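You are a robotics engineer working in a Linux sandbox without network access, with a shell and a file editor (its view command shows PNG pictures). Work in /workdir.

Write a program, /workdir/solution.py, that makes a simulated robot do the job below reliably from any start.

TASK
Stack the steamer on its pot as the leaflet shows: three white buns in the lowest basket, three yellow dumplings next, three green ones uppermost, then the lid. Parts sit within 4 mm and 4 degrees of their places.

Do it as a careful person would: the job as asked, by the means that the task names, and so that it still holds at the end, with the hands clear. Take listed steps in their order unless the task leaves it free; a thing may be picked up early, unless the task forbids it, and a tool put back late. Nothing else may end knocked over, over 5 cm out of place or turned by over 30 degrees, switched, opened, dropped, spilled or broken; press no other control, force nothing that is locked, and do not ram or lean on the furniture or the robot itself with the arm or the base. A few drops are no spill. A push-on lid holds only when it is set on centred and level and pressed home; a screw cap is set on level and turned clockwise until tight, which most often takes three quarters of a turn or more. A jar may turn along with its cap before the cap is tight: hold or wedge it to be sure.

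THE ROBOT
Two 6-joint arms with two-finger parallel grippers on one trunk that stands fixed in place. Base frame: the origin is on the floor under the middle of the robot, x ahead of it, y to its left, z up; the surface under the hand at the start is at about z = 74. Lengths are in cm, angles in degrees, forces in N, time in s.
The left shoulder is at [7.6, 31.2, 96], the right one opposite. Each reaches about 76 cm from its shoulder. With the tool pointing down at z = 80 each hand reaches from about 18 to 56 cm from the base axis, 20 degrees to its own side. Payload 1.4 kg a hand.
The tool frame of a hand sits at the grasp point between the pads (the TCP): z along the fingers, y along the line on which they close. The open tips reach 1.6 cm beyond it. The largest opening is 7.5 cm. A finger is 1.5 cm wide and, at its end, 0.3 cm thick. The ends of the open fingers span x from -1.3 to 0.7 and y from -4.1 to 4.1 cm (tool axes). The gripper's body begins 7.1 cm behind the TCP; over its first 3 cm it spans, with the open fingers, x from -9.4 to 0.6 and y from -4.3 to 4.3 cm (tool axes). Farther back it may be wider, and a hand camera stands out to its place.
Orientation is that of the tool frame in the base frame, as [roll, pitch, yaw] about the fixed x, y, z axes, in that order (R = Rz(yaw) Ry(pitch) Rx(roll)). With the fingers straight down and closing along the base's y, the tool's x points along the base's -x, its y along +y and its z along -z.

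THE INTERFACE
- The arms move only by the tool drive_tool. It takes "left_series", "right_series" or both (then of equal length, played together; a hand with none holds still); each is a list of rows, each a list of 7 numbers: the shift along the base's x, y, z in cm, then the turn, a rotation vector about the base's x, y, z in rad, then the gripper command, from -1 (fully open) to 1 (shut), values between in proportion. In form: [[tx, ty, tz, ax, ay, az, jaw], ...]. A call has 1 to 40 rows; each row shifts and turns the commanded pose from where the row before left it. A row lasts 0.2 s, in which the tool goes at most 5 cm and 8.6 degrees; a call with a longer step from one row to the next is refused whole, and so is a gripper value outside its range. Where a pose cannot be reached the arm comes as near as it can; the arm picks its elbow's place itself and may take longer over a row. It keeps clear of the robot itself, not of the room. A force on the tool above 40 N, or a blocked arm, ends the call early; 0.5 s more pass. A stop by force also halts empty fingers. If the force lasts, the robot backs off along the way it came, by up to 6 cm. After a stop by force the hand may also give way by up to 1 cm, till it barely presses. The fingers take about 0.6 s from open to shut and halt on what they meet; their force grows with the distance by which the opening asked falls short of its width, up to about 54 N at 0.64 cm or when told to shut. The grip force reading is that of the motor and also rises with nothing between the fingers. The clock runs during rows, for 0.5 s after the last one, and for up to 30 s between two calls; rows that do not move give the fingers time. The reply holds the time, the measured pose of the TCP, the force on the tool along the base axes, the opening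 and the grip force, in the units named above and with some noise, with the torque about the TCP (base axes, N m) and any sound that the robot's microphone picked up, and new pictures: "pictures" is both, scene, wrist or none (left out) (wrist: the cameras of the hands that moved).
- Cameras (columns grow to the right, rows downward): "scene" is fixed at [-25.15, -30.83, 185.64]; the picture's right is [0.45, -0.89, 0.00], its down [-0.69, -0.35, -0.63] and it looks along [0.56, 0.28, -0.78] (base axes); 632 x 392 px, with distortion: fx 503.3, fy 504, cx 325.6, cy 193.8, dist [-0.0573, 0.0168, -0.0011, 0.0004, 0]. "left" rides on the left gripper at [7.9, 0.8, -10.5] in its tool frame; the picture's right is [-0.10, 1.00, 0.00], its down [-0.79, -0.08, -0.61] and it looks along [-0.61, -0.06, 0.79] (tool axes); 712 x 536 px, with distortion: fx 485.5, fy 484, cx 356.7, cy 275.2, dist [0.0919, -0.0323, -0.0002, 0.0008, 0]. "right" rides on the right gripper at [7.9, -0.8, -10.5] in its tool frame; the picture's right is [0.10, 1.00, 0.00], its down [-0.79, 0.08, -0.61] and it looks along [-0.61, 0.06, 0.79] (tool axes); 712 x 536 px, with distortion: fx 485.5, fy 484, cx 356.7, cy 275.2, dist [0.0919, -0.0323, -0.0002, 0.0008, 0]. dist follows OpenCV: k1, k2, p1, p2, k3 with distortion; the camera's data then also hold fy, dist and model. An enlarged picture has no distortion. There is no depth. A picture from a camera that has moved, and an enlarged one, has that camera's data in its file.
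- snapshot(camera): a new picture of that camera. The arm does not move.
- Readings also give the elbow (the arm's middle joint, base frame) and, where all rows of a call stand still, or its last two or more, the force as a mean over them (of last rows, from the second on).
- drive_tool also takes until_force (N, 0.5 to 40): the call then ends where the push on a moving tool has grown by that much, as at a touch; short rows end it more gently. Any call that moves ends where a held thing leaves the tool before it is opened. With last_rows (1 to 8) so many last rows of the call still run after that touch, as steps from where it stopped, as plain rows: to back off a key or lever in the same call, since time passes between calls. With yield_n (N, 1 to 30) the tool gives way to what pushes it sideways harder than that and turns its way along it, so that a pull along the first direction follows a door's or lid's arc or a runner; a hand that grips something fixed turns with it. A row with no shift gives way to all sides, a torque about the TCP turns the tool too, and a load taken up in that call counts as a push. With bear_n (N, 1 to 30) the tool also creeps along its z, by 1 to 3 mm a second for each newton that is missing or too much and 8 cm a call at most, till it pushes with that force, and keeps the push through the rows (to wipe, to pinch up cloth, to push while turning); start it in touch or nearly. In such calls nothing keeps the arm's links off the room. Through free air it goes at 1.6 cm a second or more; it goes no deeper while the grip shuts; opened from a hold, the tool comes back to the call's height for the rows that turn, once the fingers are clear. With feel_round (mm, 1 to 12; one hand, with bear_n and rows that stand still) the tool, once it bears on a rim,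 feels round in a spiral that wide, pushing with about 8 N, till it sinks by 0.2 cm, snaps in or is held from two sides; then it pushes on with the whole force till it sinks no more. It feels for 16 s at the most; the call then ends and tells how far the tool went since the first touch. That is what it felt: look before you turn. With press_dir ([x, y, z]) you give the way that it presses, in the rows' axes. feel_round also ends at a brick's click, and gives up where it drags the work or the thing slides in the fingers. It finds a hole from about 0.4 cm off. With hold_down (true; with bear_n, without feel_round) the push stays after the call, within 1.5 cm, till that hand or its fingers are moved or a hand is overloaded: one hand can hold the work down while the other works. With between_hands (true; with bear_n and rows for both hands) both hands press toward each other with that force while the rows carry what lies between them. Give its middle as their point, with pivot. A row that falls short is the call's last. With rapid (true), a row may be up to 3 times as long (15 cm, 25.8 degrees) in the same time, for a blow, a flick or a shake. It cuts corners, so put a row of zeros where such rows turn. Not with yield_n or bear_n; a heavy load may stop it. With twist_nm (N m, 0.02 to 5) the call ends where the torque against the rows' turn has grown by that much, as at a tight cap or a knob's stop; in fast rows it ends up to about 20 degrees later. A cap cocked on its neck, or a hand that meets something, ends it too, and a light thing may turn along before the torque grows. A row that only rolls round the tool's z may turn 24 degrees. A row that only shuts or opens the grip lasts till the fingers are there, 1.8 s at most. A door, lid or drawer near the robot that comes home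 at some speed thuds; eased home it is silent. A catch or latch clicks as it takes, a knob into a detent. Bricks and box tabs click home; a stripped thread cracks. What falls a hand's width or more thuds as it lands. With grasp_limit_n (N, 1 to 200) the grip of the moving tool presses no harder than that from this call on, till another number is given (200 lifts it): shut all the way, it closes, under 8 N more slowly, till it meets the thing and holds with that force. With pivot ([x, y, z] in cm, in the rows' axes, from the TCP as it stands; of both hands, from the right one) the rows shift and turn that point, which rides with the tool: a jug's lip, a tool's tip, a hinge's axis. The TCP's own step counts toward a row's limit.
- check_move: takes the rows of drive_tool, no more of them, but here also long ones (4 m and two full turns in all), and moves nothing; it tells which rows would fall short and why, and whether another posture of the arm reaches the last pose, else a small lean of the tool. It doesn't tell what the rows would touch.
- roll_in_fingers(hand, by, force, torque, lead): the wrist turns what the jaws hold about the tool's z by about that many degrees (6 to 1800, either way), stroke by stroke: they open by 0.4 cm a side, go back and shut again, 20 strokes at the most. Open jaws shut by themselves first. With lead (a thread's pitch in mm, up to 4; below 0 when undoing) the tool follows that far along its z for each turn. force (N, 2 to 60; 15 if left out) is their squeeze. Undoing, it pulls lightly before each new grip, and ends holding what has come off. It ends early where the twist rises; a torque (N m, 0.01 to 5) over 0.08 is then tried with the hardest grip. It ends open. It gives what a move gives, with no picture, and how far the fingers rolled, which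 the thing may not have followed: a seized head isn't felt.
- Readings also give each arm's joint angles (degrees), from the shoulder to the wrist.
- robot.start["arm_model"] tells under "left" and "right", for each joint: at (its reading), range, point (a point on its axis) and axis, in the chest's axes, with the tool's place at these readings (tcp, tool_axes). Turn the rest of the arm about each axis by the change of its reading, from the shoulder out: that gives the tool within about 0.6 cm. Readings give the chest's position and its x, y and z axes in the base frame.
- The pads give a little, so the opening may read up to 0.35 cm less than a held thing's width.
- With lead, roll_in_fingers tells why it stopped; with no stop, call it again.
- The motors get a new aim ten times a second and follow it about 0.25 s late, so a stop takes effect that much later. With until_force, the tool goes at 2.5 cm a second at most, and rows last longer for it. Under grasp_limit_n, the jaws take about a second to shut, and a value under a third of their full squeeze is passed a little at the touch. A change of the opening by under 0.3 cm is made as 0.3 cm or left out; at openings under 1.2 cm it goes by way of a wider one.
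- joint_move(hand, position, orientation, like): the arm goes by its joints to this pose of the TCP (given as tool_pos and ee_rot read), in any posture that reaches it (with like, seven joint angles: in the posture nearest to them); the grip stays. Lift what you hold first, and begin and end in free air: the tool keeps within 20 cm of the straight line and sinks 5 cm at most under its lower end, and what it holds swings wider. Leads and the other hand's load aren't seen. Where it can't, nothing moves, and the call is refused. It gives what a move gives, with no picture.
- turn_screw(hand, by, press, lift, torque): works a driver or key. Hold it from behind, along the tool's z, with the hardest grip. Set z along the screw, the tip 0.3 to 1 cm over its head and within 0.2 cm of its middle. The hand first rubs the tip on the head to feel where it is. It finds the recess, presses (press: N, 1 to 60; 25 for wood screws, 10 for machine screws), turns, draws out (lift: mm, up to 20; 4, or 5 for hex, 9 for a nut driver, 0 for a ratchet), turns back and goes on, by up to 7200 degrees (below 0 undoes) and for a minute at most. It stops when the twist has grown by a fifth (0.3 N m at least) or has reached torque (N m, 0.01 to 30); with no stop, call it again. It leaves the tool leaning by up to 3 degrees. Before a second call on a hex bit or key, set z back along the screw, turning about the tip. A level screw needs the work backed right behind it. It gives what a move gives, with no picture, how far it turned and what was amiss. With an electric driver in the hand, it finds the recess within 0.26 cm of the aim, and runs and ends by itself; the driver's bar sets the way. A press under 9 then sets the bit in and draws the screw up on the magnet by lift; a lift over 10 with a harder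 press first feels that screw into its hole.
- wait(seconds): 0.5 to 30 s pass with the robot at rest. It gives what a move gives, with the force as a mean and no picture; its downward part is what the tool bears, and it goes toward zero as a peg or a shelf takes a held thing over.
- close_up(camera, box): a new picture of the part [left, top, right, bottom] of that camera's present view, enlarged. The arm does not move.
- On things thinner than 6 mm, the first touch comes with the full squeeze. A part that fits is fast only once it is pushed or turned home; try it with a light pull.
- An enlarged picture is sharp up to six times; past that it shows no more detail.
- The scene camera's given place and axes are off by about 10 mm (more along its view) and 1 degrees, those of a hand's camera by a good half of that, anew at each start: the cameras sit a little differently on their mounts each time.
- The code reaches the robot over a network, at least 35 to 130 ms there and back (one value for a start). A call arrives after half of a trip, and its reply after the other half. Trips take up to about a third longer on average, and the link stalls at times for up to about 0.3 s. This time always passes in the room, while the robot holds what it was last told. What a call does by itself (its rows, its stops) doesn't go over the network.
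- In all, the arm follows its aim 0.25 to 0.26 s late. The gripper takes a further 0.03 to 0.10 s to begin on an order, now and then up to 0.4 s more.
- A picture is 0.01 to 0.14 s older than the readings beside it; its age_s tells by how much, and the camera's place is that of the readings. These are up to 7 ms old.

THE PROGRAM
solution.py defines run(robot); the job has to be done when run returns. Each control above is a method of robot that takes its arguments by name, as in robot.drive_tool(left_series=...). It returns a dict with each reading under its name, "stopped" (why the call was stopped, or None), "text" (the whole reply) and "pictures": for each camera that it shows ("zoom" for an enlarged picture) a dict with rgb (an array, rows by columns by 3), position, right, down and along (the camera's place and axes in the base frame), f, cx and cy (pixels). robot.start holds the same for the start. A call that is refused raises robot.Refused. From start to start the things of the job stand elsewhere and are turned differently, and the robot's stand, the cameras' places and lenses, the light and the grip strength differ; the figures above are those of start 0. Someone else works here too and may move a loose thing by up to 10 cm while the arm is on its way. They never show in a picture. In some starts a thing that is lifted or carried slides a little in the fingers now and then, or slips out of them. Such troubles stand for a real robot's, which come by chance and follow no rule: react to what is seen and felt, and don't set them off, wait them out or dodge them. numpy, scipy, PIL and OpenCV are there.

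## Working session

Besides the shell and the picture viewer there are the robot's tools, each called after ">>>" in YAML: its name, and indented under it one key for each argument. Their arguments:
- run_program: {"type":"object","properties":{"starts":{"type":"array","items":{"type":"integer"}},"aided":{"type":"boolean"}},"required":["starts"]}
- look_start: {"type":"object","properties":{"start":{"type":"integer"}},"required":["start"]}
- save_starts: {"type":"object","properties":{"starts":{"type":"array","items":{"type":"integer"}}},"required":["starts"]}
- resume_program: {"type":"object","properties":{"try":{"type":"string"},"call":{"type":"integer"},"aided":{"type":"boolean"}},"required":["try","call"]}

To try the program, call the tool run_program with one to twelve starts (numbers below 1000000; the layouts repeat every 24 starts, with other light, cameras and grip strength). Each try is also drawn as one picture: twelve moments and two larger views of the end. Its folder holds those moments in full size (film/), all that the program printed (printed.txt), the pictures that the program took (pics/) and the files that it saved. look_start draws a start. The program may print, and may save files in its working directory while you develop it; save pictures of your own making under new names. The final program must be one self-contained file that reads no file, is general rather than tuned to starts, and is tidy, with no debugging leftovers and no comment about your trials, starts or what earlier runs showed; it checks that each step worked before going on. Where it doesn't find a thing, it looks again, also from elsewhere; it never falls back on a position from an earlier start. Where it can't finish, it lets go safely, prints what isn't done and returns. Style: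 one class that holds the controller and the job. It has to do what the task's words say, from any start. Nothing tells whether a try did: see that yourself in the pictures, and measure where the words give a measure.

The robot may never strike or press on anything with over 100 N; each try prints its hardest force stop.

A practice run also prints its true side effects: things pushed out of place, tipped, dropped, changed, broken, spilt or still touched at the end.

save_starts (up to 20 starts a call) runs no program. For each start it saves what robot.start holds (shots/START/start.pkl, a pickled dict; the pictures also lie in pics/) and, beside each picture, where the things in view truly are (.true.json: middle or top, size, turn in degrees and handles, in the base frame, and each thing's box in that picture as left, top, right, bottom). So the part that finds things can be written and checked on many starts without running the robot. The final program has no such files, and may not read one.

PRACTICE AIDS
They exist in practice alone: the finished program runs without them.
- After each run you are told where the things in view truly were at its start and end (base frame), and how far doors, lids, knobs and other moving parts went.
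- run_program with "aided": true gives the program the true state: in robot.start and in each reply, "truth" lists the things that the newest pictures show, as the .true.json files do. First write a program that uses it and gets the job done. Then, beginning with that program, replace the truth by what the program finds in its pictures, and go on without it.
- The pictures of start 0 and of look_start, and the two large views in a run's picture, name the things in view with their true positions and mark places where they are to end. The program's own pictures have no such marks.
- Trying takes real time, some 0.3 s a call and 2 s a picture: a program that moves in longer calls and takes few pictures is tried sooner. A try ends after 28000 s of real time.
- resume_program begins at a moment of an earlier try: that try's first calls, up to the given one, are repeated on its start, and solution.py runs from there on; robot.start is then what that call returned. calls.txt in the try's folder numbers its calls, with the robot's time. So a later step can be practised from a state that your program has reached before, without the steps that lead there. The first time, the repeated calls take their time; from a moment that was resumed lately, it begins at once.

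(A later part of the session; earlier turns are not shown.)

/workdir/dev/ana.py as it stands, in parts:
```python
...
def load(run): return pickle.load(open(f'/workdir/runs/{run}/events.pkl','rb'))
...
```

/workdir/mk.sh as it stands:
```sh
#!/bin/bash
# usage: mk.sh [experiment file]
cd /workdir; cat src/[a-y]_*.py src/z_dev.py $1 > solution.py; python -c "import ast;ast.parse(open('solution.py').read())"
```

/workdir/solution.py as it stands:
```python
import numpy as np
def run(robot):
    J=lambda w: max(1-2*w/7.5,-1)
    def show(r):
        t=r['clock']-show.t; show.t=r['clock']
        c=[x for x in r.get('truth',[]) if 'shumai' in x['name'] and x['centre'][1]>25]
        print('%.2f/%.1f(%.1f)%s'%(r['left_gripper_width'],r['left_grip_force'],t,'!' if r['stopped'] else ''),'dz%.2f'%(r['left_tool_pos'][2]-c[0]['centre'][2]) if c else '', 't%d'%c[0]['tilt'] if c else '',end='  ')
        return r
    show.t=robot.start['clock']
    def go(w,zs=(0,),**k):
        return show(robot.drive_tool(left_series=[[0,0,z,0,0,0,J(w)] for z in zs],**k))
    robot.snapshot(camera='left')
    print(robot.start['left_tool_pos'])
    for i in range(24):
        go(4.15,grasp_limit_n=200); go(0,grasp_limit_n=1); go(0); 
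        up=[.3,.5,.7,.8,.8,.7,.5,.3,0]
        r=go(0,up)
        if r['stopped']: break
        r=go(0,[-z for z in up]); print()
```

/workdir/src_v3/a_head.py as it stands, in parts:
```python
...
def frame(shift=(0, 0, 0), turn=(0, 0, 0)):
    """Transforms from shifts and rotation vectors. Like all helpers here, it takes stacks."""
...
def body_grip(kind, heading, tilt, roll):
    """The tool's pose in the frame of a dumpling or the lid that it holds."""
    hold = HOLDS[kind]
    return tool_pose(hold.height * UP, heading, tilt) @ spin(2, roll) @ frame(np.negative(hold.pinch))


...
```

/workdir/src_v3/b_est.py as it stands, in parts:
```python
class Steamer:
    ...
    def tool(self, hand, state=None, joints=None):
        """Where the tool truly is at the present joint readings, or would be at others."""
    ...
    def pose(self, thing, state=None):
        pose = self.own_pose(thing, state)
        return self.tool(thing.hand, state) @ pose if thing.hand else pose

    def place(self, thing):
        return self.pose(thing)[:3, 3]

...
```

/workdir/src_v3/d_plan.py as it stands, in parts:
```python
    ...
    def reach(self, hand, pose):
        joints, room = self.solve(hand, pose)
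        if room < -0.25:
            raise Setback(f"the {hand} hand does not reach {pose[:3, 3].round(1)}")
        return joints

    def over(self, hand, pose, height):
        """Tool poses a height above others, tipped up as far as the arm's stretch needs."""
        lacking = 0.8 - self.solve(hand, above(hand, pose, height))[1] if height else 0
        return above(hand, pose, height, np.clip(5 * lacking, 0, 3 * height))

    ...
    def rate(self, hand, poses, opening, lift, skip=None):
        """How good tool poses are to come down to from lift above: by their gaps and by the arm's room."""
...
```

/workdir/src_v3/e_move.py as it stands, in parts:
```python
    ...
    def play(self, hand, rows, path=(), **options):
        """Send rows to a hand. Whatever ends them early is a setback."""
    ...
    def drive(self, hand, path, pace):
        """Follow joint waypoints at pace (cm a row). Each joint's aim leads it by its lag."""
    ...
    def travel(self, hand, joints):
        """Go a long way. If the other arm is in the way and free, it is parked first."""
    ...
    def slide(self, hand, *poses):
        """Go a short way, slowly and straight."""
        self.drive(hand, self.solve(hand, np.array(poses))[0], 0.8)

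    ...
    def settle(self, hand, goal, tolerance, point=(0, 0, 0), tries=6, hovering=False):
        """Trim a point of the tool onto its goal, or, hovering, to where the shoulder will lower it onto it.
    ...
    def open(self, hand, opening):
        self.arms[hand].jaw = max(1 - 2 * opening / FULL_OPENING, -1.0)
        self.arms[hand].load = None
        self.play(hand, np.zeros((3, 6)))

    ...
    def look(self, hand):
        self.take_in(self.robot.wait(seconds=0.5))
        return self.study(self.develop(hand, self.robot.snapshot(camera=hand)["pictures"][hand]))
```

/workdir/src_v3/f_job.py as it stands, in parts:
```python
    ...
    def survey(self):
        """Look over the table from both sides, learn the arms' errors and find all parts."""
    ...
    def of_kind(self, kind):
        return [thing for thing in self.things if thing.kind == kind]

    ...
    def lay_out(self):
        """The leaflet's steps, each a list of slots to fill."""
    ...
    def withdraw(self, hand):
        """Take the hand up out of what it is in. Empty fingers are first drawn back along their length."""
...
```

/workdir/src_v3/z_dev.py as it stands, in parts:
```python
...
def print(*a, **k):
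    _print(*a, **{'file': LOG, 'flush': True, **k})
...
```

```bash
cd /workdir/runs; grep -l "left the tool" */dev.log; grep -H "slipped\|no longer\|missed\|not seen" */dev.log | awk -F: '{print $1": "$2}' | uniq -c | head -50; for r in 013_start*; do echo $r $(grep "closed shumai" $r/dev.log | cut -d' ' -f3); done; grep -n "shumai" ../src_v1/a_head.py ../src_v2/a_head.py | grep -i "pinch\|force"
```

```text
013_start0/dev.log
013_start1/dev.log
013_start6/dev.log
013_start7/dev.log
020_start0/dev.log
020_start15/dev.log
020_start16/dev.log
020_start8/dev.log
024_start0/dev.log
024_start11/dev.log
024_start17/dev.log
024_start8/dev.log
025_start0/dev.log
025_start1/dev.log
025_start10/dev.log
025_start12/dev.log
025_start2/dev.log
025_start3/dev.log
025_start4/dev.log
025_start5/dev.log
025_start6/dev.log
025_start7/dev.log
025_start9/dev.log
      1 011_start0/dev.log: GRIP bun 0.6 3.6 the fingers missed the bun
      1 011_start0/dev.log: GRIP green 0.6 3.2 the green slipped out of the left hand
      1 012_start5/dev.log: the fingers missed the bun
      3 013_start0/dev.log: the fingers missed the bun
      1 013_start0/dev.log: a bun is no longer where it was
      2 013_start0/dev.log: the fingers missed the bun
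      1 013_start0/dev.log: a bun is no longer where it was
      2 013_start0/dev.log: the fingers missed the bun
      1 013_start0/dev.log: the basket is not seen in the left hand
      1 013_start1/dev.log: the bun slipped out of the right hand
      3 013_start1/dev.log: the fingers missed the green
      1 013_start1/dev.log: a green is no longer where it was
      1 013_start1/dev.log: the fingers missed the green
      1 013_start1/dev.log: the green slipped out of the right hand
      1 013_start1/dev.log: the fingers missed the green
      2 013_start10/dev.log: a bun is no longer where it was
      2 013_start10/dev.log: the fingers missed the bun
      1 013_start10/dev.log: a bun is no longer where it was
      1 013_start10/dev.log: the fingers missed the bun
      2 013_start10/dev.log: a bun is no longer where it was
      6 013_start10/dev.log: the fingers missed the bun
      1 013_start2/dev.log: the fingers missed the bun
      1 013_start2/dev.log: a shumai is no longer where it was
      3 013_start6/dev.log: the fingers missed the green
      1 013_start6/dev.log: the green slipped out of the left hand
      4 013_start6/dev.log: the fingers missed the green
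      3 013_start6/dev.log: the basket is no longer where it was
      2 013_start7/dev.log: the basket slipped out of the left hand
      1 013_start7/dev.log: the bun slipped out of the left hand
      1 013_start8/dev.log: a basket is no longer where it was
      3 013_start8/dev.log: a bun is no longer where it was
      1 013_start8/dev.log: a shumai is no longer where it was
      1 013_start8/dev.log: a bun is no longer where it was
      3 013_start8/dev.log: the fingers missed the bun
      1 013_start8/dev.log: the bun is not seen at its place
      5 013_start8/dev.log: the fingers missed the bun
      1 020_start0/dev.log: the shumai slipped out of the left hand
      3 020_start11/dev.log: the fingers missed the shumai
      1 020_start12/dev.log: a green is no longer where it was
      1 020_start13/dev.log: the basket is not seen at its place
      1 020_start15/dev.log: a green is no longer where it was
      1 020_start16/dev.log: the shumai slipped out of the left hand
      2 020_start17/dev.log: the fingers missed the shumai
      2 020_start8/dev.log: the fingers missed the shumai
      1 020_start8/dev.log: the shumai slipped out of the left hand
013_start0 3.08 3.08 3.17 3.23
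013_start1 3.04 3.08 3.12
013_start10
013_start2 3.08 3.08 3.16 3.21 3.07
013_start4 3.02 3.1 3.14 2.98 3.04 3.01 2.98 3.34 2.99 3.14 3.07 3.02 2.98
013_start6 3.07 3.07 3.09 2.99 3.38
013_start7 3.07 2.97 3.17 3.23 3.04 3.17
013_start8
../src_v1/a_head.py:108:    "shumai": Record(height=2.1, pinch=(0.3, 0, 0.85), width=3.08, force=4, mass=0.02),
../src_v2/a_head.py:111:    "shumai": Record(height=2.1, pinch=(0.3, 0, 0.85), width=3.08, force=4, mass=0.02),
```

```bash
cd /workdir; cat > dev/g3.py <<'EOF'

def EXPERIMENT(S):
    R = S.robot; out = []
    group = int(R.start['left_tool_pos'][0] * 100 + R.start['right_tool_pos'][1] * 100) % 4
    S.lay_out(); S.survey()
    S.has_lost_load = lambda hand: False
    for i, thing in enumerate(sorted(S.of_kind('shumai'), key=lambda t: -S.place(t)[1])):
        strategy = 'abcd'[(group + i) % 4]
        limit, opening = dict(a=(4, 6.0), b=(1, 4.15), c=(3, 6.0), d=(2, 4.15))[strategy]
        best = None
        for hand in HANDS:
            grips = body_grip('shumai', np.arange(0, 360, 6.0), 36, -10)
            m = S.rate(hand, S.pose(thing) @ grips, 6, LIFT, thing)
            if best is None or m.max() > best[0]: best = m.max(), hand, grips[m.argmax()]
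        _, hand, grip = best
        def true():
            c = [t for t in R.last['truth'] if 'shumai' in t['name']]
            return min(c, key=lambda t: norm(np.array(t['centre'][:2]) - S.place(thing)[:2]))
        shift = np.zeros(3)
        goal = lambda h: S.over(hand, frame(shift) @ S.pose(thing) @ grip, h)
        def note(tag):
            t = true(); r = R.last
            c.append((tag, r[hand + '_gripper_width'], r[hand + '_grip_force'], S.tool(hand)[2, 3] - t['centre'][2], t['tilt'], r['clock'], R.n))
        S.open(hand, 6); S.travel(hand, S.reach(hand, goal(LIFT))); S.look(hand); S.settle(hand, goal(LIFT), ROUGH, tries=3)
        S.slide(hand, goal(0.9)); S.look(hand); first = np.array(true()['centre'])
        for k in range(14):
            c = []; out.append((strategy, i, c))
            try:
                shift = (np.array(true()['centre']) - first) * (1, 1, 0)
                if norm(shift) > 1.5 or true()['tilt'] > 20: break
                S.settle(hand, goal(0), (0.25, 0.25, 0.25, 4, 4, 4), tries=3)
                if opening < 6: S.open(hand, opening)
                S.arms[hand].jaw = 1.0
                S.play(hand, np.zeros((1, 6)), grasp_limit_n=limit); note('close')
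                S.play(hand, np.zeros((1, 6))); note('close')
                down = S.posture[hand].joints
                S.slide(hand, S.over(hand, S.tool(hand), LIFT)); note('up')
                S.drive(hand, [down], 0.8); note('down')
                S.open(hand, 6)
            except Setback as s:
                note('setback'); S.open(hand, 6)
            if min(x[1] for x in c if x[0] == 'close') < 2.75: break
        S.open(hand, 6); S.arms[hand].retreat = LIFT; S.withdraw(hand)
        pickle.dump(out, open('grips.pkl', 'wb'))
EOF
./mk.sh dev/g3.py
```

```text
(no output)
```

>>> run_program:
  starts: [0,1,2,3,5,6,7,8,10,15,16,19]
  aided: true

```text
start 0: the program ran to its end; ended at 521 s after 274 calls; force stops 0; side effects: st shumai2 broken; picture: runs/028_start0/film.png
truly, at the start (base frame, cm): steamer pot middle [63.3, 3.9, 77.0], turned -135.0 degrees; steamer basket middle [71.9, 37.6, 76.9], turned -135.0 degrees; pork bun middle [60.1, 21.7, 76.9], turned -96.0 degrees; pork bun middle [41.0, 12.0, 76.9], turned 104.0 degrees; pork bun middle [54.2, 16.0, 76.9], turned -16.0 degrees; steamer basket middle [80.5, 16.2, 76.9], turned -124.0 degrees; shumai dumpling middle [35.1, 6.3, 76.8], turned -176.0 degrees; shumai dumpling middle [58.8, 29.0, 76.8], turned -136.0 degrees; shumai dumpling middle [48.2, 10.3, 76.8], turned 64.0 degrees; steamer basket middle [46.4, -15.9, 76.9], turned -70.0 degrees; cabbage dumpling middle [52.8, 23.3, 76.8], turned -56.0 degrees; cabbage dumpling middle [42.3, 4.7, 76.8], turned 144.0 degrees; cabbage dumpling middle [46.9, 17.6, 76.8], turned 24.0 degrees; steamer lid middle [27.6, -7.6, 76.9], turned -133.0 degrees; dumpling board middle [49.1, 15.4, 74.6], turned -136.0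 degrees
truly, at the end (base frame, cm): steamer pot middle [63.3, 3.9, 77.0], turned -135.0 degrees; steamer basket middle [71.9, 37.6, 76.9], turned -135.0 degrees; pork bun middle [41.0, 12.0, 76.9], turned 104.0 degrees; pork bun middle [54.2, 16.0, 76.9], turned -16.0 degrees; steamer basket middle [80.5, 16.2, 76.9], turned -124.0 degrees; shumai dumpling middle [34.5, 6.8, 76.8], turned 178.0 degrees; shumai dumpling middle [60.4, 28.2, 76.8], turned -139.0 degrees; shumai dumpling middle [49.7, 9.9, 76.8], turned 61.0 degrees; steamer basket middle [46.4, -15.9, 76.9], turned -70.0 degrees; cabbage dumpling middle [52.8, 23.3, 76.8], turned -56.0 degrees; cabbage dumpling middle [42.3, 4.7, 76.8], turned 144.0 degrees; cabbage dumpling middle [46.9, 17.6, 76.8], turned 24.0 degrees; steamer lid middle [27.6, -7.6, 76.9], turned -133.0 degrees; dumpling board middle [49.1, 15.4, 74.6], turned -136.0 degrees; knurled nut middle [20.5, -48.8, 74.7], turned -135.0 degrees; dough ramp middle [17.7, -62.2, 76.9], turned -135.0 degrees
calls 274 clock 521.0 cpu 19

start 1: the program ran to its end; ended at 567 s after 317 calls; force stops 0; side effects: none; picture: runs/028_start1/film.png
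truly, at the start (base frame, cm): steamer pot middle [63.3, 3.9, 77.0], turned -135.0 degrees; steamer basket middle [73.8, 38.1, 76.9], turned -141.0 degrees; pork bun middle [61.4, 23.5, 76.9], turned -98.0 degrees; pork bun middle [42.0, 14.3, 76.9], turned 102.0 degrees; pork bun middle [55.3, 18.0, 76.9], turned -18.0 degrees; steamer basket middle [80.6, 16.4, 76.9], turned -136.0 degrees; shumai dumpling middle [36.0, 8.7, 76.8], turned -178.0 degrees; shumai dumpling middle [60.2, 30.9, 76.8], turned -138.0 degrees; shumai dumpling middle [49.3, 12.5, 76.8], turned 62.0 degrees; steamer basket middle [49.0, -12.2, 76.9], turned -95.0 degrees; cabbage dumpling middle [54.2, 25.3, 76.8], turned -58.0 degrees; cabbage dumpling middle [43.2, 6.9, 76.8], turned 142.0 degrees; cabbage dumpling middle [48.1, 19.8, 76.8], turned 22.0 degrees; steamer lid middle [30.2, -7.6, 76.9], turned -135.0 degrees; dumpling board middle [50.2, 17.5, 74.6], turned -138.0 degrees; knurled nut middle [15.7, -44.0, 74.7], turned -135.0 degrees
truly, at the end (base frame, cm): steamer pot middle [63.3, 3.9, 77.0], turned -135.0 degrees; steamer basket middle [73.8, 38.1, 76.9], turned -141.0 degrees; pork bun middle [61.4, 23.5, 76.9], turned -98.0 degrees; pork bun middle [42.0, 14.3, 76.9], turned 102.0 degrees; pork bun middle [55.3, 18.0, 76.9], turned -18.0 degrees; steamer basket middle [80.6, 16.4, 76.9], turned -136.0 degrees; shumai dumpling middle [37.2, 6.3, 76.8], turned 170.0 degrees; shumai dumpling middle [59.5, 30.4, 76.8], turned -134.0 degrees; shumai dumpling middle [49.2, 11.8, 76.8], turned 59.0 degrees; steamer basket middle [49.0, -12.2, 76.9], turned -95.0 degrees; cabbage dumpling middle [54.2, 25.3, 76.8], turned -58.0 degrees; cabbage dumpling middle [43.2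, 6.9, 76.8], turned 142.0 degrees; cabbage dumpling middle [48.1, 19.8, 76.8], turned 22.0 degrees; steamer lid middle [30.2, -7.6, 76.9], turned -135.0 degrees; dumpling board middle [50.2, 17.5, 74.6], turned -138.0 degrees; knurled nut middle [15.7, -44.0, 74.7], turned -135.0 degrees
calls 317 clock 567.1 cpu 20

start 2: the program ran to its end; ended at 379 s after 206 calls; force stops 0; side effects: none; picture: runs/028_start2/film.png
truly, at the start (base frame, cm): steamer pot middle [63.3, 3.9, 77.0], turned -135.0 degrees; steamer basket middle [74.3, 38.6, 76.9], turned -136.0 degrees; pork bun middle [61.6, 23.4, 76.9], turned -96.0 degrees; pork bun middle [42.5, 13.8, 76.9], turned 104.0 degrees; pork bun middle [55.7, 17.8, 76.9], turned -16.0 degrees; steamer basket middle [80.1, 15.5, 76.9], turned -135.0 degrees; shumai dumpling middle [36.6, 8.2, 76.8], turned -176.0 degrees; shumai dumpling middle [60.3, 30.8, 76.8], turned -136.0 degrees; shumai dumpling middle [49.8, 12.1, 76.8], turned 64.0 degrees; steamer basket middle [47.8, -14.8, 76.9], turned -96.0 degrees; cabbage dumpling middle [54.4, 25.1, 76.8], turned -56.0 degrees; cabbage dumpling middle [43.8, 6.5, 76.8], turned 144.0 degrees; cabbage dumpling middle [48.5, 19.5, 76.8], turned 24.0 degrees; steamer lid middle [29.3, -7.3, 76.9], turned -129.0 degrees; dumpling board middle [50.6, 17.2, 74.6], turned -136.0 degrees
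truly, at the end (base frame, cm): steamer pot middle [63.3, 3.9, 77.0], turned -135.0 degrees; steamer basket middle [74.3, 38.6, 76.9], turned -136.0 degrees; pork bun middle [42.5, 13.8, 76.9], turned 104.0 degrees; pork bun middle [55.7, 17.8, 76.9], turned -16.0 degrees; steamer basket middle [80.1, 15.5, 76.9], turned -135.0 degrees; shumai dumpling middle [35.2, 9.0, 76.8], turned 177.0 degrees; shumai dumpling middle [50.1, 12.4, 76.8], turned 68.0 degrees; steamer basket middle [47.8, -14.8, 76.9], turned -96.0 degrees; cabbage dumpling middle [43.8, 6.5, 76.8], turned 144.0 degrees; cabbage dumpling middle [48.5, 19.5, 76.8], turned 24.0 degrees; steamer lid middle [29.3, -7.3, 76.9], turned -129.0 degrees; dumpling board middle [50.6, 17.2, 74.6], turned -136.0 degrees; dough ramp middle [17.7, -62.2, 76.9], turned -135.0 degrees
calls 206 clock 379.1 cpu 18

start 3: the program ran to its end; ended at 380 s after 211 calls; force stops 0; side effects: st shumai0 broken; st shumai2 broken; picture: runs/028_start3/film.png
truly, at the start (base frame, cm): steamer pot middle [63.3, 3.9, 77.0], turned -135.0 degrees; steamer basket middle [75.1, 40.1, 76.9], turned -137.0 degrees; pork bun middle [61.9, 22.7, 76.9], turned -95.0 degrees; pork bun middle [43.0, 12.6, 76.9], turned 105.0 degrees; pork bun middle [56.1, 16.9, 76.9], turned -15.0 degrees; steamer basket middle [79.0, 20.0, 76.9], turned -138.0 degrees; shumai dumpling middle [37.2, 6.8, 76.8], turned -175.0 degrees; shumai dumpling middle [60.4, 30.0, 76.8], turned -135.0 degrees; shumai dumpling middle [50.3, 11.1, 76.8], turned 65.0 degrees; steamer basket middle [46.4, -16.3, 76.9], turned -82.0 degrees; cabbage dumpling middle [54.6, 24.2, 76.8], turned -55.0 degrees; cabbage dumpling middle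 [44.5, 5.3, 76.8], turned 145.0 degrees; cabbage dumpling middle [48.8, 18.4, 76.8], turned 25.0 degrees; steamer lid middle [26.2, -9.6, 76.9], turned -131.0 degrees; dumpling board middle [51.0, 16.2, 74.6], turned -135.0 degrees; knurled nut middle [15.7, -44.0, 74.7], turned -135.0 degrees
truly, at the end (base frame, cm): steamer pot middle [63.3, 3.9, 77.0], turned -135.0 degrees; steamer basket middle [75.1, 40.1, 76.9], turned -137.0 degrees; pork bun middle [61.9, 22.7, 76.9], turned -95.0 degrees; pork bun middle [43.0, 12.6, 76.9], turned 105.0 degrees; pork bun middle [56.1, 16.9, 76.9], turned -15.0 degrees; steamer basket middle [79.0, 20.0, 76.9], turned -138.0 degrees; shumai dumpling middle [37.0, 7.0, 76.8], turned -175.0 degrees; shumai dumpling middle [59.1, 27.8, 76.8], turned -136.0 degrees; shumai dumpling middle [50.2, 11.2, 76.8], turned 76.0 degrees; steamer basket middle [46.4, -16.3, 76.9], turned -82.0 degrees; cabbage dumpling middle [54.6, 24.2, 76.8], turned -55.0 degrees; cabbage dumpling middle [44.5, 5.3, 76.8], turned 145.0 degrees; cabbage dumpling middle [48.8, 18.4, 76.8], turned 25.0 degrees; steamer lid middle [26.2, -9.6, 76.9], turned -131.0 degrees; dumpling board middle [51.0, 16.2, 74.6], turned -135.0 degrees; knurled nut middle [15.7, -44.0, 74.7], turned -135.0 degrees
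calls 211 clock 380.2 cpu 19

start 5: the program ran to its end; ended at 538 s after 286 calls; force stops 0; side effects: st shumai1 broken; picture: runs/028_start5/film.png
truly, at the start (base frame, cm): steamer pot middle [63.3, 3.9, 77.0], turned -135.0 degrees; steamer basket middle [74.8, 38.0, 76.9], turned -137.0 degrees; pork bun middle [60.9, 22.3, 76.9], turned -95.0 degrees; pork bun middle [42.0, 12.3, 76.9], turned 105.0 degrees; pork bun middle [55.1, 16.5, 76.9], turned -15.0 degrees; steamer basket middle [81.3, 19.4, 76.9], turned -113.0 degrees; shumai dumpling middle [36.1, 6.5, 76.8], turned -175.0 degrees; shumai dumpling middle [59.5, 29.6, 76.8], turned -135.0 degrees; shumai dumpling middle [49.2, 10.7, 76.8], turned 65.0 degrees; steamer basket middle [47.8, -13.6, 76.9], turned -71.0 degrees; cabbage dumpling middle [53.6, 23.8, 76.8], turned -55.0 degrees; cabbage dumpling middle [43.4, 5.0, 76.8], turned 145.0 degrees; cabbage dumpling middle [47.8, 18.0, 76.8], turned 25.0 degrees; steamer lid middle [26.3, -9.2, 76.9], turned -135.0 degrees; dumpling board middle [50.0, 15.8, 74.6], turned -135.0 degrees
truly, at the end (base frame, cm): steamer pot middle [63.3, 3.9, 77.0], turned -135.0 degrees; steamer basket middle [74.8, 38.0, 76.9], turned -137.0 degrees; pork bun middle [60.9, 22.3, 76.9], turned -95.0 degrees; pork bun middle [42.0, 12.3, 76.9], turned 105.0 degrees; pork bun middle [55.1, 16.5, 76.9], turned -15.0 degrees; steamer basket middle [81.3, 19.4, 76.9], turned -113.0 degrees; shumai dumpling middle [37.3, 8.3, 76.8], turned -162.0 degrees; shumai dumpling middle [60.9, 29.5, 76.8], turned -142.0 degrees; shumai dumpling middle [49.0, 10.9, 76.8], turned 65.0 degrees; steamer basket middle [47.8, -13.6, 76.9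], turned -71.0 degrees; cabbage dumpling middle [53.6, 23.8, 76.8], turned -55.0 degrees; cabbage dumpling middle [43.4, 5.0, 76.8], turned 145.0 degrees; cabbage dumpling middle [47.8, 18.0, 76.8], turned 25.0 degrees; steamer lid middle [26.3, -9.2, 76.9], turned -135.0 degrees; dumpling board middle [50.0, 15.8, 74.6], turned -135.0 degrees
calls 286 clock 537.5 cpu 19

start 6: the program ran to its end; ended at 486 s after 266 calls; force stops 0; side effects: none; picture: runs/028_start6/film.png
truly, at the start (base frame, cm): steamer pot middle [63.3, 3.9, 77.0], turned -135.0 degrees; steamer basket middle [75.3, 39.8, 76.9], turned -130.0 degrees; pork bun middle [61.3, 25.3, 76.9], turned -93.0 degrees; pork bun middle [42.7, 14.7, 76.9], turned 107.0 degrees; pork bun middle [55.7, 19.3, 76.9], turned -13.0 degrees; steamer basket middle [78.6, 17.2, 76.9], turned -137.0 degrees; shumai dumpling middle [37.1, 8.7, 76.8], turned -173.0 degrees; shumai dumpling middle [59.7, 32.5, 76.8], turned -133.0 degrees; shumai dumpling middle [50.1, 13.4, 76.8], turned 67.0 degrees; steamer basket middle [47.6, -13.4, 76.9], turned -113.0 degrees; cabbage dumpling middle [54.0, 26.6, 76.8], turned -53.0 degrees; cabbage dumpling middle [44.4, 7.4, 76.8], turned 147.0 degrees; cabbage dumpling middle [48.4, 20.6, 76.8], turned 27.0 degrees; steamer lid middle [27.7, -9.8, 76.9], turned -136.0 degrees
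truly, at the end (base frame, cm): steamer pot middle [63.3, 3.9, 77.0], turned -135.0 degrees; steamer basket middle [75.3, 39.8, 76.9], turned -130.0 degrees; pork bun middle [42.7, 14.7, 76.9], turned 107.0 degrees; steamer basket middle [78.6, 17.2, 76.9], turned -137.0 degrees; shumai dumpling middle [38.5, 7.8, 76.8], turned 179.0 degrees; shumai dumpling middle [60.3, 32.4, 76.8], turned -137.0 degrees; steamer basket middle [47.6, -13.4, 76.9], turned -113.0 degrees; cabbage dumpling middle [54.0, 26.6, 76.8], turned -53.0 degrees; cabbage dumpling middle [44.4, 7.4, 76.8], turned 147.0 degrees; cabbage dumpling middle [48.4, 20.6, 76.8], turned 27.0 degrees; steamer lid middle [27.7, -9.8, 76.9], turned -136.0 degrees; dumpling board middle [50.6, 18.5, 74.6], turned -133.0 degrees; dough ramp middle [17.7, -62.2, 76.9], turned -135.0 degrees; side frame middle [5.1, -57.8, 78.4], turned -135.0 degrees
calls 266 clock 486.4 cpu 19

start 7: the program ran to its end; ended at 292 s after 164 calls; force stops 0; side effects: st shumai0 broken; st shumai2 broken; picture: runs/028_start7/film.png
truly, at the start (base frame, cm): steamer pot middle [63.3, 3.9, 77.0], turned -135.0 degrees; steamer basket middle [74.2, 38.3, 76.9], turned -129.0 degrees; pork bun middle [61.9, 22.7, 76.9], turned -95.0 degrees; pork bun middle [43.0, 12.6, 76.9], turned 105.0 degrees; pork bun middle [56.1, 16.9, 76.9], turned -15.0 degrees; steamer basket middle [79.4, 18.2, 76.9], turned -115.0 degrees; shumai dumpling middle [37.2, 6.8, 76.8], turned -175.0 degrees; shumai dumpling middle [60.4, 30.0, 76.8], turned -135.0 degrees; shumai dumpling middle [50.3, 11.1, 76.8], turned 65.0 degrees; steamer basket middle [48.6, -15.0, 76.9], turned -88.0 degrees; cabbage dumpling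 middle [54.6, 24.2, 76.8], turned -55.0 degrees; cabbage dumpling middle [44.5, 5.3, 76.8], turned 145.0 degrees; cabbage dumpling middle [48.8, 18.4, 76.8], turned 25.0 degrees; steamer lid middle [29.5, -6.3, 76.9], turned -143.0 degrees; dumpling board middle [51.0, 16.2, 74.6], turned -135.0 degrees
truly, at the end (base frame, cm): steamer pot middle [63.3, 3.9, 77.0], turned -135.0 degrees; steamer basket middle [74.2, 38.3, 76.9], turned -129.0 degrees; pork bun middle [43.0, 12.6, 76.9], turned 105.0 degrees; steamer basket middle [79.4, 18.2, 76.9], turned -115.0 degrees; shumai dumpling middle [37.0, 6.5, 76.8], turned -178.0 degrees; shumai dumpling middle [50.9, 10.4, 76.8], turned 68.0 degrees; steamer basket middle [48.6, -15.0, 76.9], turned -88.0 degrees; cabbage dumpling middle [44.5, 5.3, 76.8], turned 145.0 degrees; cabbage dumpling middle [48.8, 18.4, 76.8], turned 25.0 degrees; steamer lid middle [29.5, -6.3, 76.9], turned -143.0 degrees; dumpling board middle [51.0, 16.2, 74.6], turned -135.0 degrees; bearing block middle [11.5, -48.2, 75.6], turned -135.0 degrees; bridge bar middle [9.0, -54.0, 74.6], turned -135.0 degrees; side frame middle [5.1, -57.8, 78.4], turned -135.0 degrees
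calls 164 clock 292.4 cpu 19

start 8: the program ran to its end; ended at 533 s after 293 calls; force stops 0; side effects: st shumai0 broken; st shumai2 broken; picture: runs/028_start8/film.png
truly, at the start (base frame, cm): steamer pot middle [63.3, 3.9, 77.0], turned -135.0 degrees; steamer basket middle [74.5, 39.6, 76.9], turned -135.0 degrees; pork bun middle [61.6, 23.6, 76.9], turned -95.0 degrees; pork bun middle [42.6, 13.6, 76.9], turned 105.0 degrees; pork bun middle [55.7, 17.8, 76.9], turned -15.0 degrees; steamer basket middle [79.1, 18.8, 76.9], turned -124.0 degrees; shumai dumpling middle [36.8, 7.8, 76.8], turned -175.0 degrees; shumai dumpling middle [60.1, 30.9, 76.8], turned -135.0 degrees; shumai dumpling middle [49.9, 12.1, 76.8], turned 65.0 degrees; steamer basket middle [49.1, -13.2, 76.9], turned -79.0 degrees; cabbage dumpling middle [54.3, 25.1, 76.8], turned -55.0 degrees; cabbage dumpling middle [44.1, 6.3, 76.8], turned 145.0 degrees; cabbage dumpling middle [48.4, 19.3, 76.8], turned 25.0 degrees; steamer lid middle [27.9, -8.4, 76.9], turned -142.0 degrees; dumpling board middle [50.6, 17.1, 74.6], turned -135.0 degrees
truly, at the end (base frame, cm): steamer pot middle [63.3, 3.9, 77.0], turned -135.0 degrees; steamer basket middle [74.5, 39.6, 76.9], turned -135.0 degrees; pork bun middle [61.6, 23.6, 76.9], turned -95.0 degrees; pork bun middle [42.6, 13.6, 76.9], turned 105.0 degrees; pork bun middle [55.7, 17.8, 76.9], turned -15.0 degrees; steamer basket middle [79.1, 18.8, 76.9], turned -124.0 degrees; shumai dumpling middle [37.0, 7.2, 76.8], turned -164.0 degrees; shumai dumpling middle [59.4, 30.7, 76.8], turned -137.0 degrees; steamer basket middle [49.1, -13.2, 76.9], turned -79.0 degrees; cabbage dumpling middle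 [54.3, 25.1, 76.8], turned -55.0 degrees; cabbage dumpling middle [44.1, 6.3, 76.8], turned 145.0 degrees; cabbage dumpling middle [48.5, 19.3, 76.8], turned 25.0 degrees; steamer lid middle [27.9, -8.4, 76.9], turned -142.0 degrees; dumpling board middle [50.6, 17.1, 74.6], turned -135.0 degrees; knurled nut middle [15.7, -44.0, 74.7], turned -135.0 degrees; knurled nut middle [20.5, -48.8, 74.7], turned -135.0 degrees
calls 293 clock 532.9 cpu 20

start 10: the program ran to its end; ended at 510 s after 278 calls; force stops 0; side effects: st shumai1 broken; picture: runs/028_start10/film.png
truly, at the start (base frame, cm): steamer pot middle [63.3, 3.9, 77.0], turned -135.0 degrees; steamer basket middle [74.5, 40.1, 76.9], turned -136.0 degrees; pork bun middle [61.1, 22.1, 76.9], turned -96.0 degrees; pork bun middle [42.0, 12.5, 76.9], turned 104.0 degrees; pork bun middle [55.2, 16.5, 76.9], turned -16.0 degrees; steamer basket middle [81.1, 21.7, 76.9], turned -133.0 degrees; shumai dumpling middle [36.1, 6.8, 76.8], turned -176.0 degrees; shumai dumpling middle [59.8, 29.5, 76.8], turned -136.0 degrees; shumai dumpling middle [49.2, 10.8, 76.8], turned 64.0 degrees; steamer basket middle [48.9, -13.3, 76.9], turned -97.0 degrees; cabbage dumpling middle [53.8, 23.8, 76.8], turned -56.0 degrees; cabbage dumpling middle [43.3, 5.1, 76.8], turned 144.0 degrees; cabbage dumpling middle [47.9, 18.1, 76.8], turned 24.0 degrees; steamer lid middle [29.1, -7.0, 76.9], turned -130.0 degrees; dumpling board middle [50.1, 15.9, 74.6], turned -136.0 degrees
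truly, at the end (base frame, cm): steamer pot middle [63.3, 3.9, 77.0], turned -135.0 degrees; steamer basket middle [74.5, 40.1, 76.9], turned -136.0 degrees; pork bun middle [61.1, 22.1, 76.9], turned -96.0 degrees; pork bun middle [42.0, 12.5, 76.9], turned 104.0 degrees; pork bun middle [55.2, 16.5, 76.9], turned -16.0 degrees; steamer basket middle [81.1, 21.7, 76.9], turned -133.0 degrees; shumai dumpling middle [36.3, 6.0, 76.8], turned -178.0 degrees; shumai dumpling middle [59.2, 29.2, 76.8], turned -141.0 degrees; shumai dumpling middle [50.9, 10.7, 76.8], turned 58.0 degrees; steamer basket middle [48.9, -13.3, 76.9], turned -97.0 degrees; cabbage dumpling middle [53.8, 23.8, 76.8], turned -56.0 degrees; cabbage dumpling middle [43.3, 5.1, 76.8], turned 144.0 degrees; cabbage dumpling middle [47.9, 18.1, 76.8], turned 24.0 degrees; steamer lid middle [29.1, -7.0, 76.9], turned -130.0 degrees; dumpling board middle [50.1, 15.9, 74.6], turned -136.0 degrees; knurled nut middle [15.7, -44.0, 74.7], turned -135.0 degrees
calls 278 clock 509.7 cpu 19

start 15: the program ran to its end; ended at 497 s after 268 calls; force stops 0; side effects: st shumai0 broken; st shumai2 broken; picture: runs/028_start15/film.png
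truly, at the start (base frame, cm): steamer pot middle [63.3, 3.9, 77.0], turned -135.0 degrees; steamer basket middle [74.1, 38.9, 76.9], turned -135.0 degrees; pork bun middle [62.7, 24.4, 76.9], turned -94.0 degrees; pork bun middle [44.0, 14.0, 76.9], turned 106.0 degrees; pork bun middle [57.0, 18.5, 76.9], turned -14.0 degrees; steamer basket middle [79.8, 16.7, 76.9], turned -130.0 degrees; shumai dumpling middle [38.3, 8.1, 76.8], turned -174.0 degrees; shumai dumpling middle [61.1, 31.6, 76.8], turned -134.0 degrees; shumai dumpling middle [51.3, 12.6, 76.8], turned 66.0 degrees; steamer basket middle [49.0, -12.2, 76.9], turned -95.0 degrees; cabbage dumpling middle [55.4, 25.7, 76.8], turned -54.0 degrees; cabbage dumpling middle [45.6, 6.7, 76.8], turned 146.0 degrees; cabbage dumpling middle [49.7, 19.9, 76.8], turned 26.0 degrees; steamer lid middle [31.0, -3.2, 76.9], turned -135.0 degrees
truly, at the end (base frame, cm): steamer pot middle [63.3, 3.9, 77.0], turned -135.0 degrees; steamer basket middle [74.1, 38.9, 76.9], turned -135.0 degrees; pork bun middle [62.7, 24.4, 76.9], turned -94.0 degrees; pork bun middle [44.0, 14.0, 76.9], turned 106.0 degrees; pork bun middle [57.0, 18.5, 76.9], turned -14.0 degrees; steamer basket middle [79.8, 16.7, 76.9], turned -130.0 degrees; shumai dumpling middle [38.2, 8.0, 76.8], turned -172.0 degrees; shumai dumpling middle [61.2, 31.7, 76.8], turned -134.0 degrees; shumai dumpling middle [52.3, 11.4, 76.8], turned 67.0 degrees; steamer basket middle [49.0, -12.2, 76.9], turned -95.0 degrees; cabbage dumpling middle [55.4, 25.7, 76.8], turned -54.0 degrees; cabbage dumpling middle [45.6, 6.7, 76.8], turned 146.0 degrees; cabbage dumpling middle [49.7, 19.9, 76.8], turned 26.0 degrees; steamer lid middle [31.0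, -3.2, 76.9], turned -135.0 degrees; dumpling board middle [51.9, 17.7, 74.6], turned -134.0 degrees; knurled nut middle [15.7, -44.0, 74.7], turned -135.0 degrees
calls 268 clock 497.4 cpu 20

start 16: the program ran to its end; ended at 472 s after 263 calls; force stops 0; side effects: st shumai0 broken; picture: runs/028_start16/film.png
truly, at the start (base frame, cm): steamer pot middle [63.3, 3.9, 77.0], turned -135.0 degrees; steamer basket middle [74.7, 39.1, 76.9], turned -137.0 degrees; pork bun middle [59.3, 23.1, 76.9], turned -94.0 degrees; pork bun middle [40.6, 12.6, 76.9], turned 106.0 degrees; pork bun middle [53.6, 17.2, 76.9], turned -14.0 degrees; steamer basket middle [79.4, 18.2, 76.9], turned -115.0 degrees; shumai dumpling middle [34.9, 6.7, 76.8], turned -174.0 degrees; shumai dumpling middle [57.7, 30.3, 76.8], turned -134.0 degrees; shumai dumpling middle [47.9, 11.3, 76.8], turned 66.0 degrees; steamer basket middle [47.2, -13.5, 76.9], turned -73.0 degrees; cabbage dumpling middle [52.0, 24.4, 76.8], turned -54.0 degrees; cabbage dumpling middle [42.2, 5.4, 76.8], turned 146.0 degrees; cabbage dumpling middle [46.3, 18.5, 76.8], turned 26.0 degrees; steamer lid middle [27.6, -7.6, 76.9], turned -133.0 degrees; dumpling board middle [48.6, 16.4, 74.6], turned -134.0 degrees
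truly, at the end (base frame, cm): steamer pot middle [63.3, 3.9, 77.0], turned -135.0 degrees; steamer basket middle [74.7, 39.1, 76.9], turned -137.0 degrees; pork bun middle [59.3, 23.1, 76.9], turned -94.0 degrees; pork bun middle [40.6, 12.6, 76.9], turned 106.0 degrees; pork bun middle [53.6, 17.2, 76.9], turned -14.0 degrees; steamer basket middle [79.4, 18.2, 76.9], turned -115.0 degrees; shumai dumpling middle [35.3, 6.3, 76.8], turned -178.0 degrees; shumai dumpling middle [47.5, 10.8, 76.8], turned 63.0 degrees; steamer basket middle [47.2, -13.5, 76.9], turned -73.0 degrees; cabbage dumpling middle [52.0, 24.4, 76.8], turned -54.0 degrees; cabbage dumpling middle [42.2, 5.4, 76.8], turned 146.0 degrees; cabbage dumpling middle [46.3, 18.5, 76.8], turned 26.0 degrees; steamer lid middle [27.6, -7.6, 76.9], turned -133.0 degrees; dumpling board middle [48.6, 16.4, 74.6], turned -134.0 degrees; dough ramp middle [17.7, -62.2, 76.9], turned -135.0 degrees; side frame middle [5.1, -57.8, 78.4], turned -135.0 degrees
calls 263 clock 471.9 cpu 19

start 19: the program ran to its end; ended at 554 s after 296 calls; force stops 0; side effects: none; picture: runs/028_start19/film.png
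truly, at the start (base frame, cm): steamer pot middle [63.3, 3.9, 77.0], turned -135.0 degrees; steamer basket middle [76.5, 39.5, 76.9], turned -132.0 degrees; pork bun middle [60.4, 23.7, 76.9], turned -93.0 degrees; pork bun middle [41.8, 13.1, 76.9], turned 107.0 degrees; pork bun middle [54.7, 17.8, 76.9], turned -13.0 degrees; steamer basket middle [79.4, 18.2, 76.9], turned -115.0 degrees; shumai dumpling middle [36.2, 7.1, 76.8], turned -173.0 degrees; shumai dumpling middle [58.7, 31.0, 76.8], turned -133.0 degrees; shumai dumpling middle [49.1, 11.8, 76.8], turned 67.0 degrees; steamer basket middle [47.1, -15.4, 76.9], turned -80.0 degrees; cabbage dumpling middle [53.0, 25.0, 76.8], turned -53.0 degrees; cabbage dumpling middle [43.5, 5.8, 76.8], turned 147.0 degrees; cabbage dumpling middle [47.4, 19.0, 76.8], turned 27.0 degrees; steamer lid middle [29.3, -5.5, 76.9], turned -138.0 degrees; dumpling board middle [49.7, 16.9, 74.6], turned -133.0 degrees; knurled nut middle [15.7, -44.0, 74.7], turned -135.0 degrees
truly, at the end (base frame, cm): steamer pot middle [63.3, 3.9, 77.0], turned -135.0 degrees; steamer basket middle [76.5, 39.5, 76.9], turned -132.0 degrees; pork bun middle [60.4, 23.7, 76.9], turned -93.0 degrees; pork bun middle [41.8, 13.1, 76.9], turned 107.0 degrees; pork bun middle [54.8, 17.8, 76.9], turned -13.0 degrees; steamer basket middle [79.4, 18.2, 76.9], turned -115.0 degrees; shumai dumpling middle [36.4, 6.7, 76.8], turned 174.0 degrees; shumai dumpling middle [57.6, 29.6, 76.8], turned -140.0 degrees; shumai dumpling middle [49.2, 11.8, 76.8], turned 65.0 degrees; steamer basket middle [47.1, -15.4, 76.9], turned -80.0 degrees; cabbage dumpling middle [53.0, 25.0, 76.8], turned -53.0 degrees; cabbage dumpling middle [43.5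, 5.8, 76.8], turned 147.0 degrees; cabbage dumpling middle [47.4, 19.0, 76.8], turned 27.0 degrees; steamer lid middle [29.3, -5.5, 76.9], turned -138.0 degrees; dumpling board middle [49.7, 16.9, 74.6], turned -133.0 degrees; knurled nut middle [15.7, -44.0, 74.7], turned -135.0 degrees
calls 296 clock 553.9 cpu 20
```

```bash
cd /workdir; cat > dev/gr4.py <<'EOF'
import pickle,sys,glob,numpy as np
R={}
for d in sorted(glob.glob(f'/workdir/runs/{sys.argv[1]}_*')):
    out=pickle.load(open(d+'/grips.pkl','rb'))
    for s,i in sorted({o[:2] for o in out}):
        l=''
        for c in [c for k,j,c in out if (k,j)==(s,i) and c]:
            cl=[x for x in c if x[0]=='close']; up=[x for x in c if x[0]=='up']
            if not cl: l+=' ?'; continue
            l+=' %d:%d'%(round(cl[-1][1]*100),round(cl[-1][2]))
            if up:
                sl=up[0][3]-cl[-1][3]
                if abs(up[0][1]-cl[-1][1])>.1: l+='>%d'%round(up[0][1]*100)
                if abs(sl)>.35: l+='[S%.1f]'%sl
            else: l+='[OUT]'
        R.setdefault(s,[]).append(d.split('start')[1].ljust(2)+' sh%d'%(1,2,0)[i]+l)
for s in sorted(R):
    for l in R[s]: print(s,l)
EOF
python dev/gr4.py 028
```

```text
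a 0  sh1 319:4 319:4 319:4 306:5 304:5
a 15 sh1 319:2>286[S0.4] 294:6 322:3[OUT] 300:5 300:6 319:4 316:3 314:4 314:4 302:6 302:5 308:5 316:4 314:3
a 16 sh1 317:3 317:4 315:4 315:4 323:3 300:5 315:3 302:5 305:4 315:3 315:4 300:5
a 19 sh2 322:3 322:3 318:4 318:4 317:3 317:4 317:3 315:4 307:4 317:3 317:4 315:4 315:4 315:4
a 2  sh2 298:4 316:4>304 301:5 298:6 294:5 308:4 295:5 302:4 300:5 298:5 297:6 314:3 300:5 298:5
a 3  sh1 0:7[S3.4]
a 6  sh0 330:3 320:4 320:4 317:4 317:4 315:3 315:4 322:3 320:4 317:3 317:3 317:4
a 7  sh2 323:3 317:3>248[S0.9] 267:4
a 8  sh1 319:4 304:5 322:3 320:3 319:3 320:4 320:4 319:4 320:4 320:4 319:4 319:3 319:4 322:4
b 0  sh2 354:1>319 341:1>326[S0.8] 330:2>295[S1.2] 310:1 312:2[OUT] 284:3 315:1[OUT] 308:1 308:1 310:1>275[S1.4] 308:2>273[S0.7] 315:1>277[S1.3] 310:1>277
b 1  sh1 334:2[OUT] 348:1[OUT] 339:1 341:1 343:1 345:1 345:1 348:1[OUT] 315:3 319:3 341:1>299 304:4 345:1[OUT] 348:0[OUT]
b 10 sh1 337:2 340:2 351:2 337:2 322:3 337:2>263[S1.2] 266:1
b 15 sh2 356:1>322 353:1[OUT] 347:1 333:2 339:2 333:2 336:2 333:2 336:2 347:1 322:4>288[S0.8]
b 16 sh2 345:1[OUT] 340:1[OUT] 338:1[OUT] 342:1[OUT] 342:1[OUT] 310:4 340:1[OUT] 315:2 338:1 340:1 342:1 288:18 305:3 302:3
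b 19 sh0 347:1 350:1[OUT] 347:2 370:0>331 344:2 346:1 331:2 344:2 347:1 333:2 354:1 346:2 330:2 342:2
b 2  sh0 286:5 337:1>300[S1.4] 342:1[OUT] 337:1>270[S1.6] 342:1>294[S1.4]
b 3  sh2 356:1[OUT] 344:1 347:1>310 344:2[OUT] 344:1[OUT] 322:2 316:3 338:1 341:1 344:1 319:3 341:1>307[S1.5] 341:1>264[S1.1] 298:1
b 5  sh1 333:2 317:3 330:2 343:1>307 340:1>290[S0.6] 340:1[OUT] 337:1[OUT] 340:2>271[S1.5] 320:2>267[S0.7] 277:1 277:1>254[S1.1] 277:1 244:5
b 7  sh0 330:1 333:2 346:1>300[S1.5] 304:2 300:4 340:1[OUT] 271:3
b 8  sh2 337:2[OUT] 346:1[S0.5] 340:1>295 338:2>263[S0.6] 310:1[OUT] 290:2 311:1 317:1[OUT] 315:1>299 311:2 283:3 277:4 310:2 313:2>272
c 0  sh0 308:5 308:5 317:4 326:3 317:4 317:4 326:3 323:3 321:3 328:3>312[S0.4] 321:4 319:4 319:3 319:3
c 1  sh2 326:3 317:4 321:3 319:4 317:4 317:4 315:4 321:3 319:3 317:3 315:3 321:3 319:4 317:4
c 10 sh2 318:4 326:3 318:4 315:4 315:4 315:4 322:3 318:3 318:3 315:4 322:2 318:3 318:4
c 15 sh0 314:3 322:3>258[S0.7] 294:3>280 291:3 291:5 286:5 272:6
c 16 sh0 320:3 325:2>285 240:16
c 3  sh0 316:3>254 285:3>257 282:2 288:3>264 288:3>229[S0.7] 242:5
c 5  sh2 304:4 314:3 320:3>277[S1.6] 290:5 294:5 297:5 294:6 297:5 290:7 314:3 297:5 290:7 290:6 294:5
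c 6  sh1 330:3 328:4 309:6 320:4 320:4 328:3 320:4 317:4 317:3 317:4 325:3 322:3 322:4 330:3
c 8  sh0 322:4 319:4 313:5 331:3 317:5 331:3>292[S1.0] 320:4[OUT] 313:3>230[S0.4] 257:4
d 1  sh0 348:1 332:2 310:5 328:2 332:3 345:1[OUT] 312:4 321:3 319:4 341:2[OUT] 339:2>299[S1.4]
d 10 sh0 303:5 348:1>315 329:2 340:1 303:6 326:3 333:2 329:2 344:1 303:5 296:1 315:3 318:2 300:5
d 19 sh1 312:5 314:5 314:5 312:4 346:1 293:10 304:3 290:5 306:3 320:2
d 2  sh1 335:2[OUT] 344:1[OUT] 333:2[OUT]
d 5  sh0 337:2 350:1[OUT] 323:4 356:2[OUT] 337:2>320 343:2[OUT]
d 6  sh2 312:5 346:1 333:2 346:1 330:2 343:2 320:3
d 7  sh1 337:2>320 337:2>300[S0.4] 346:1[OUT] 333:2>294[S0.9]
```

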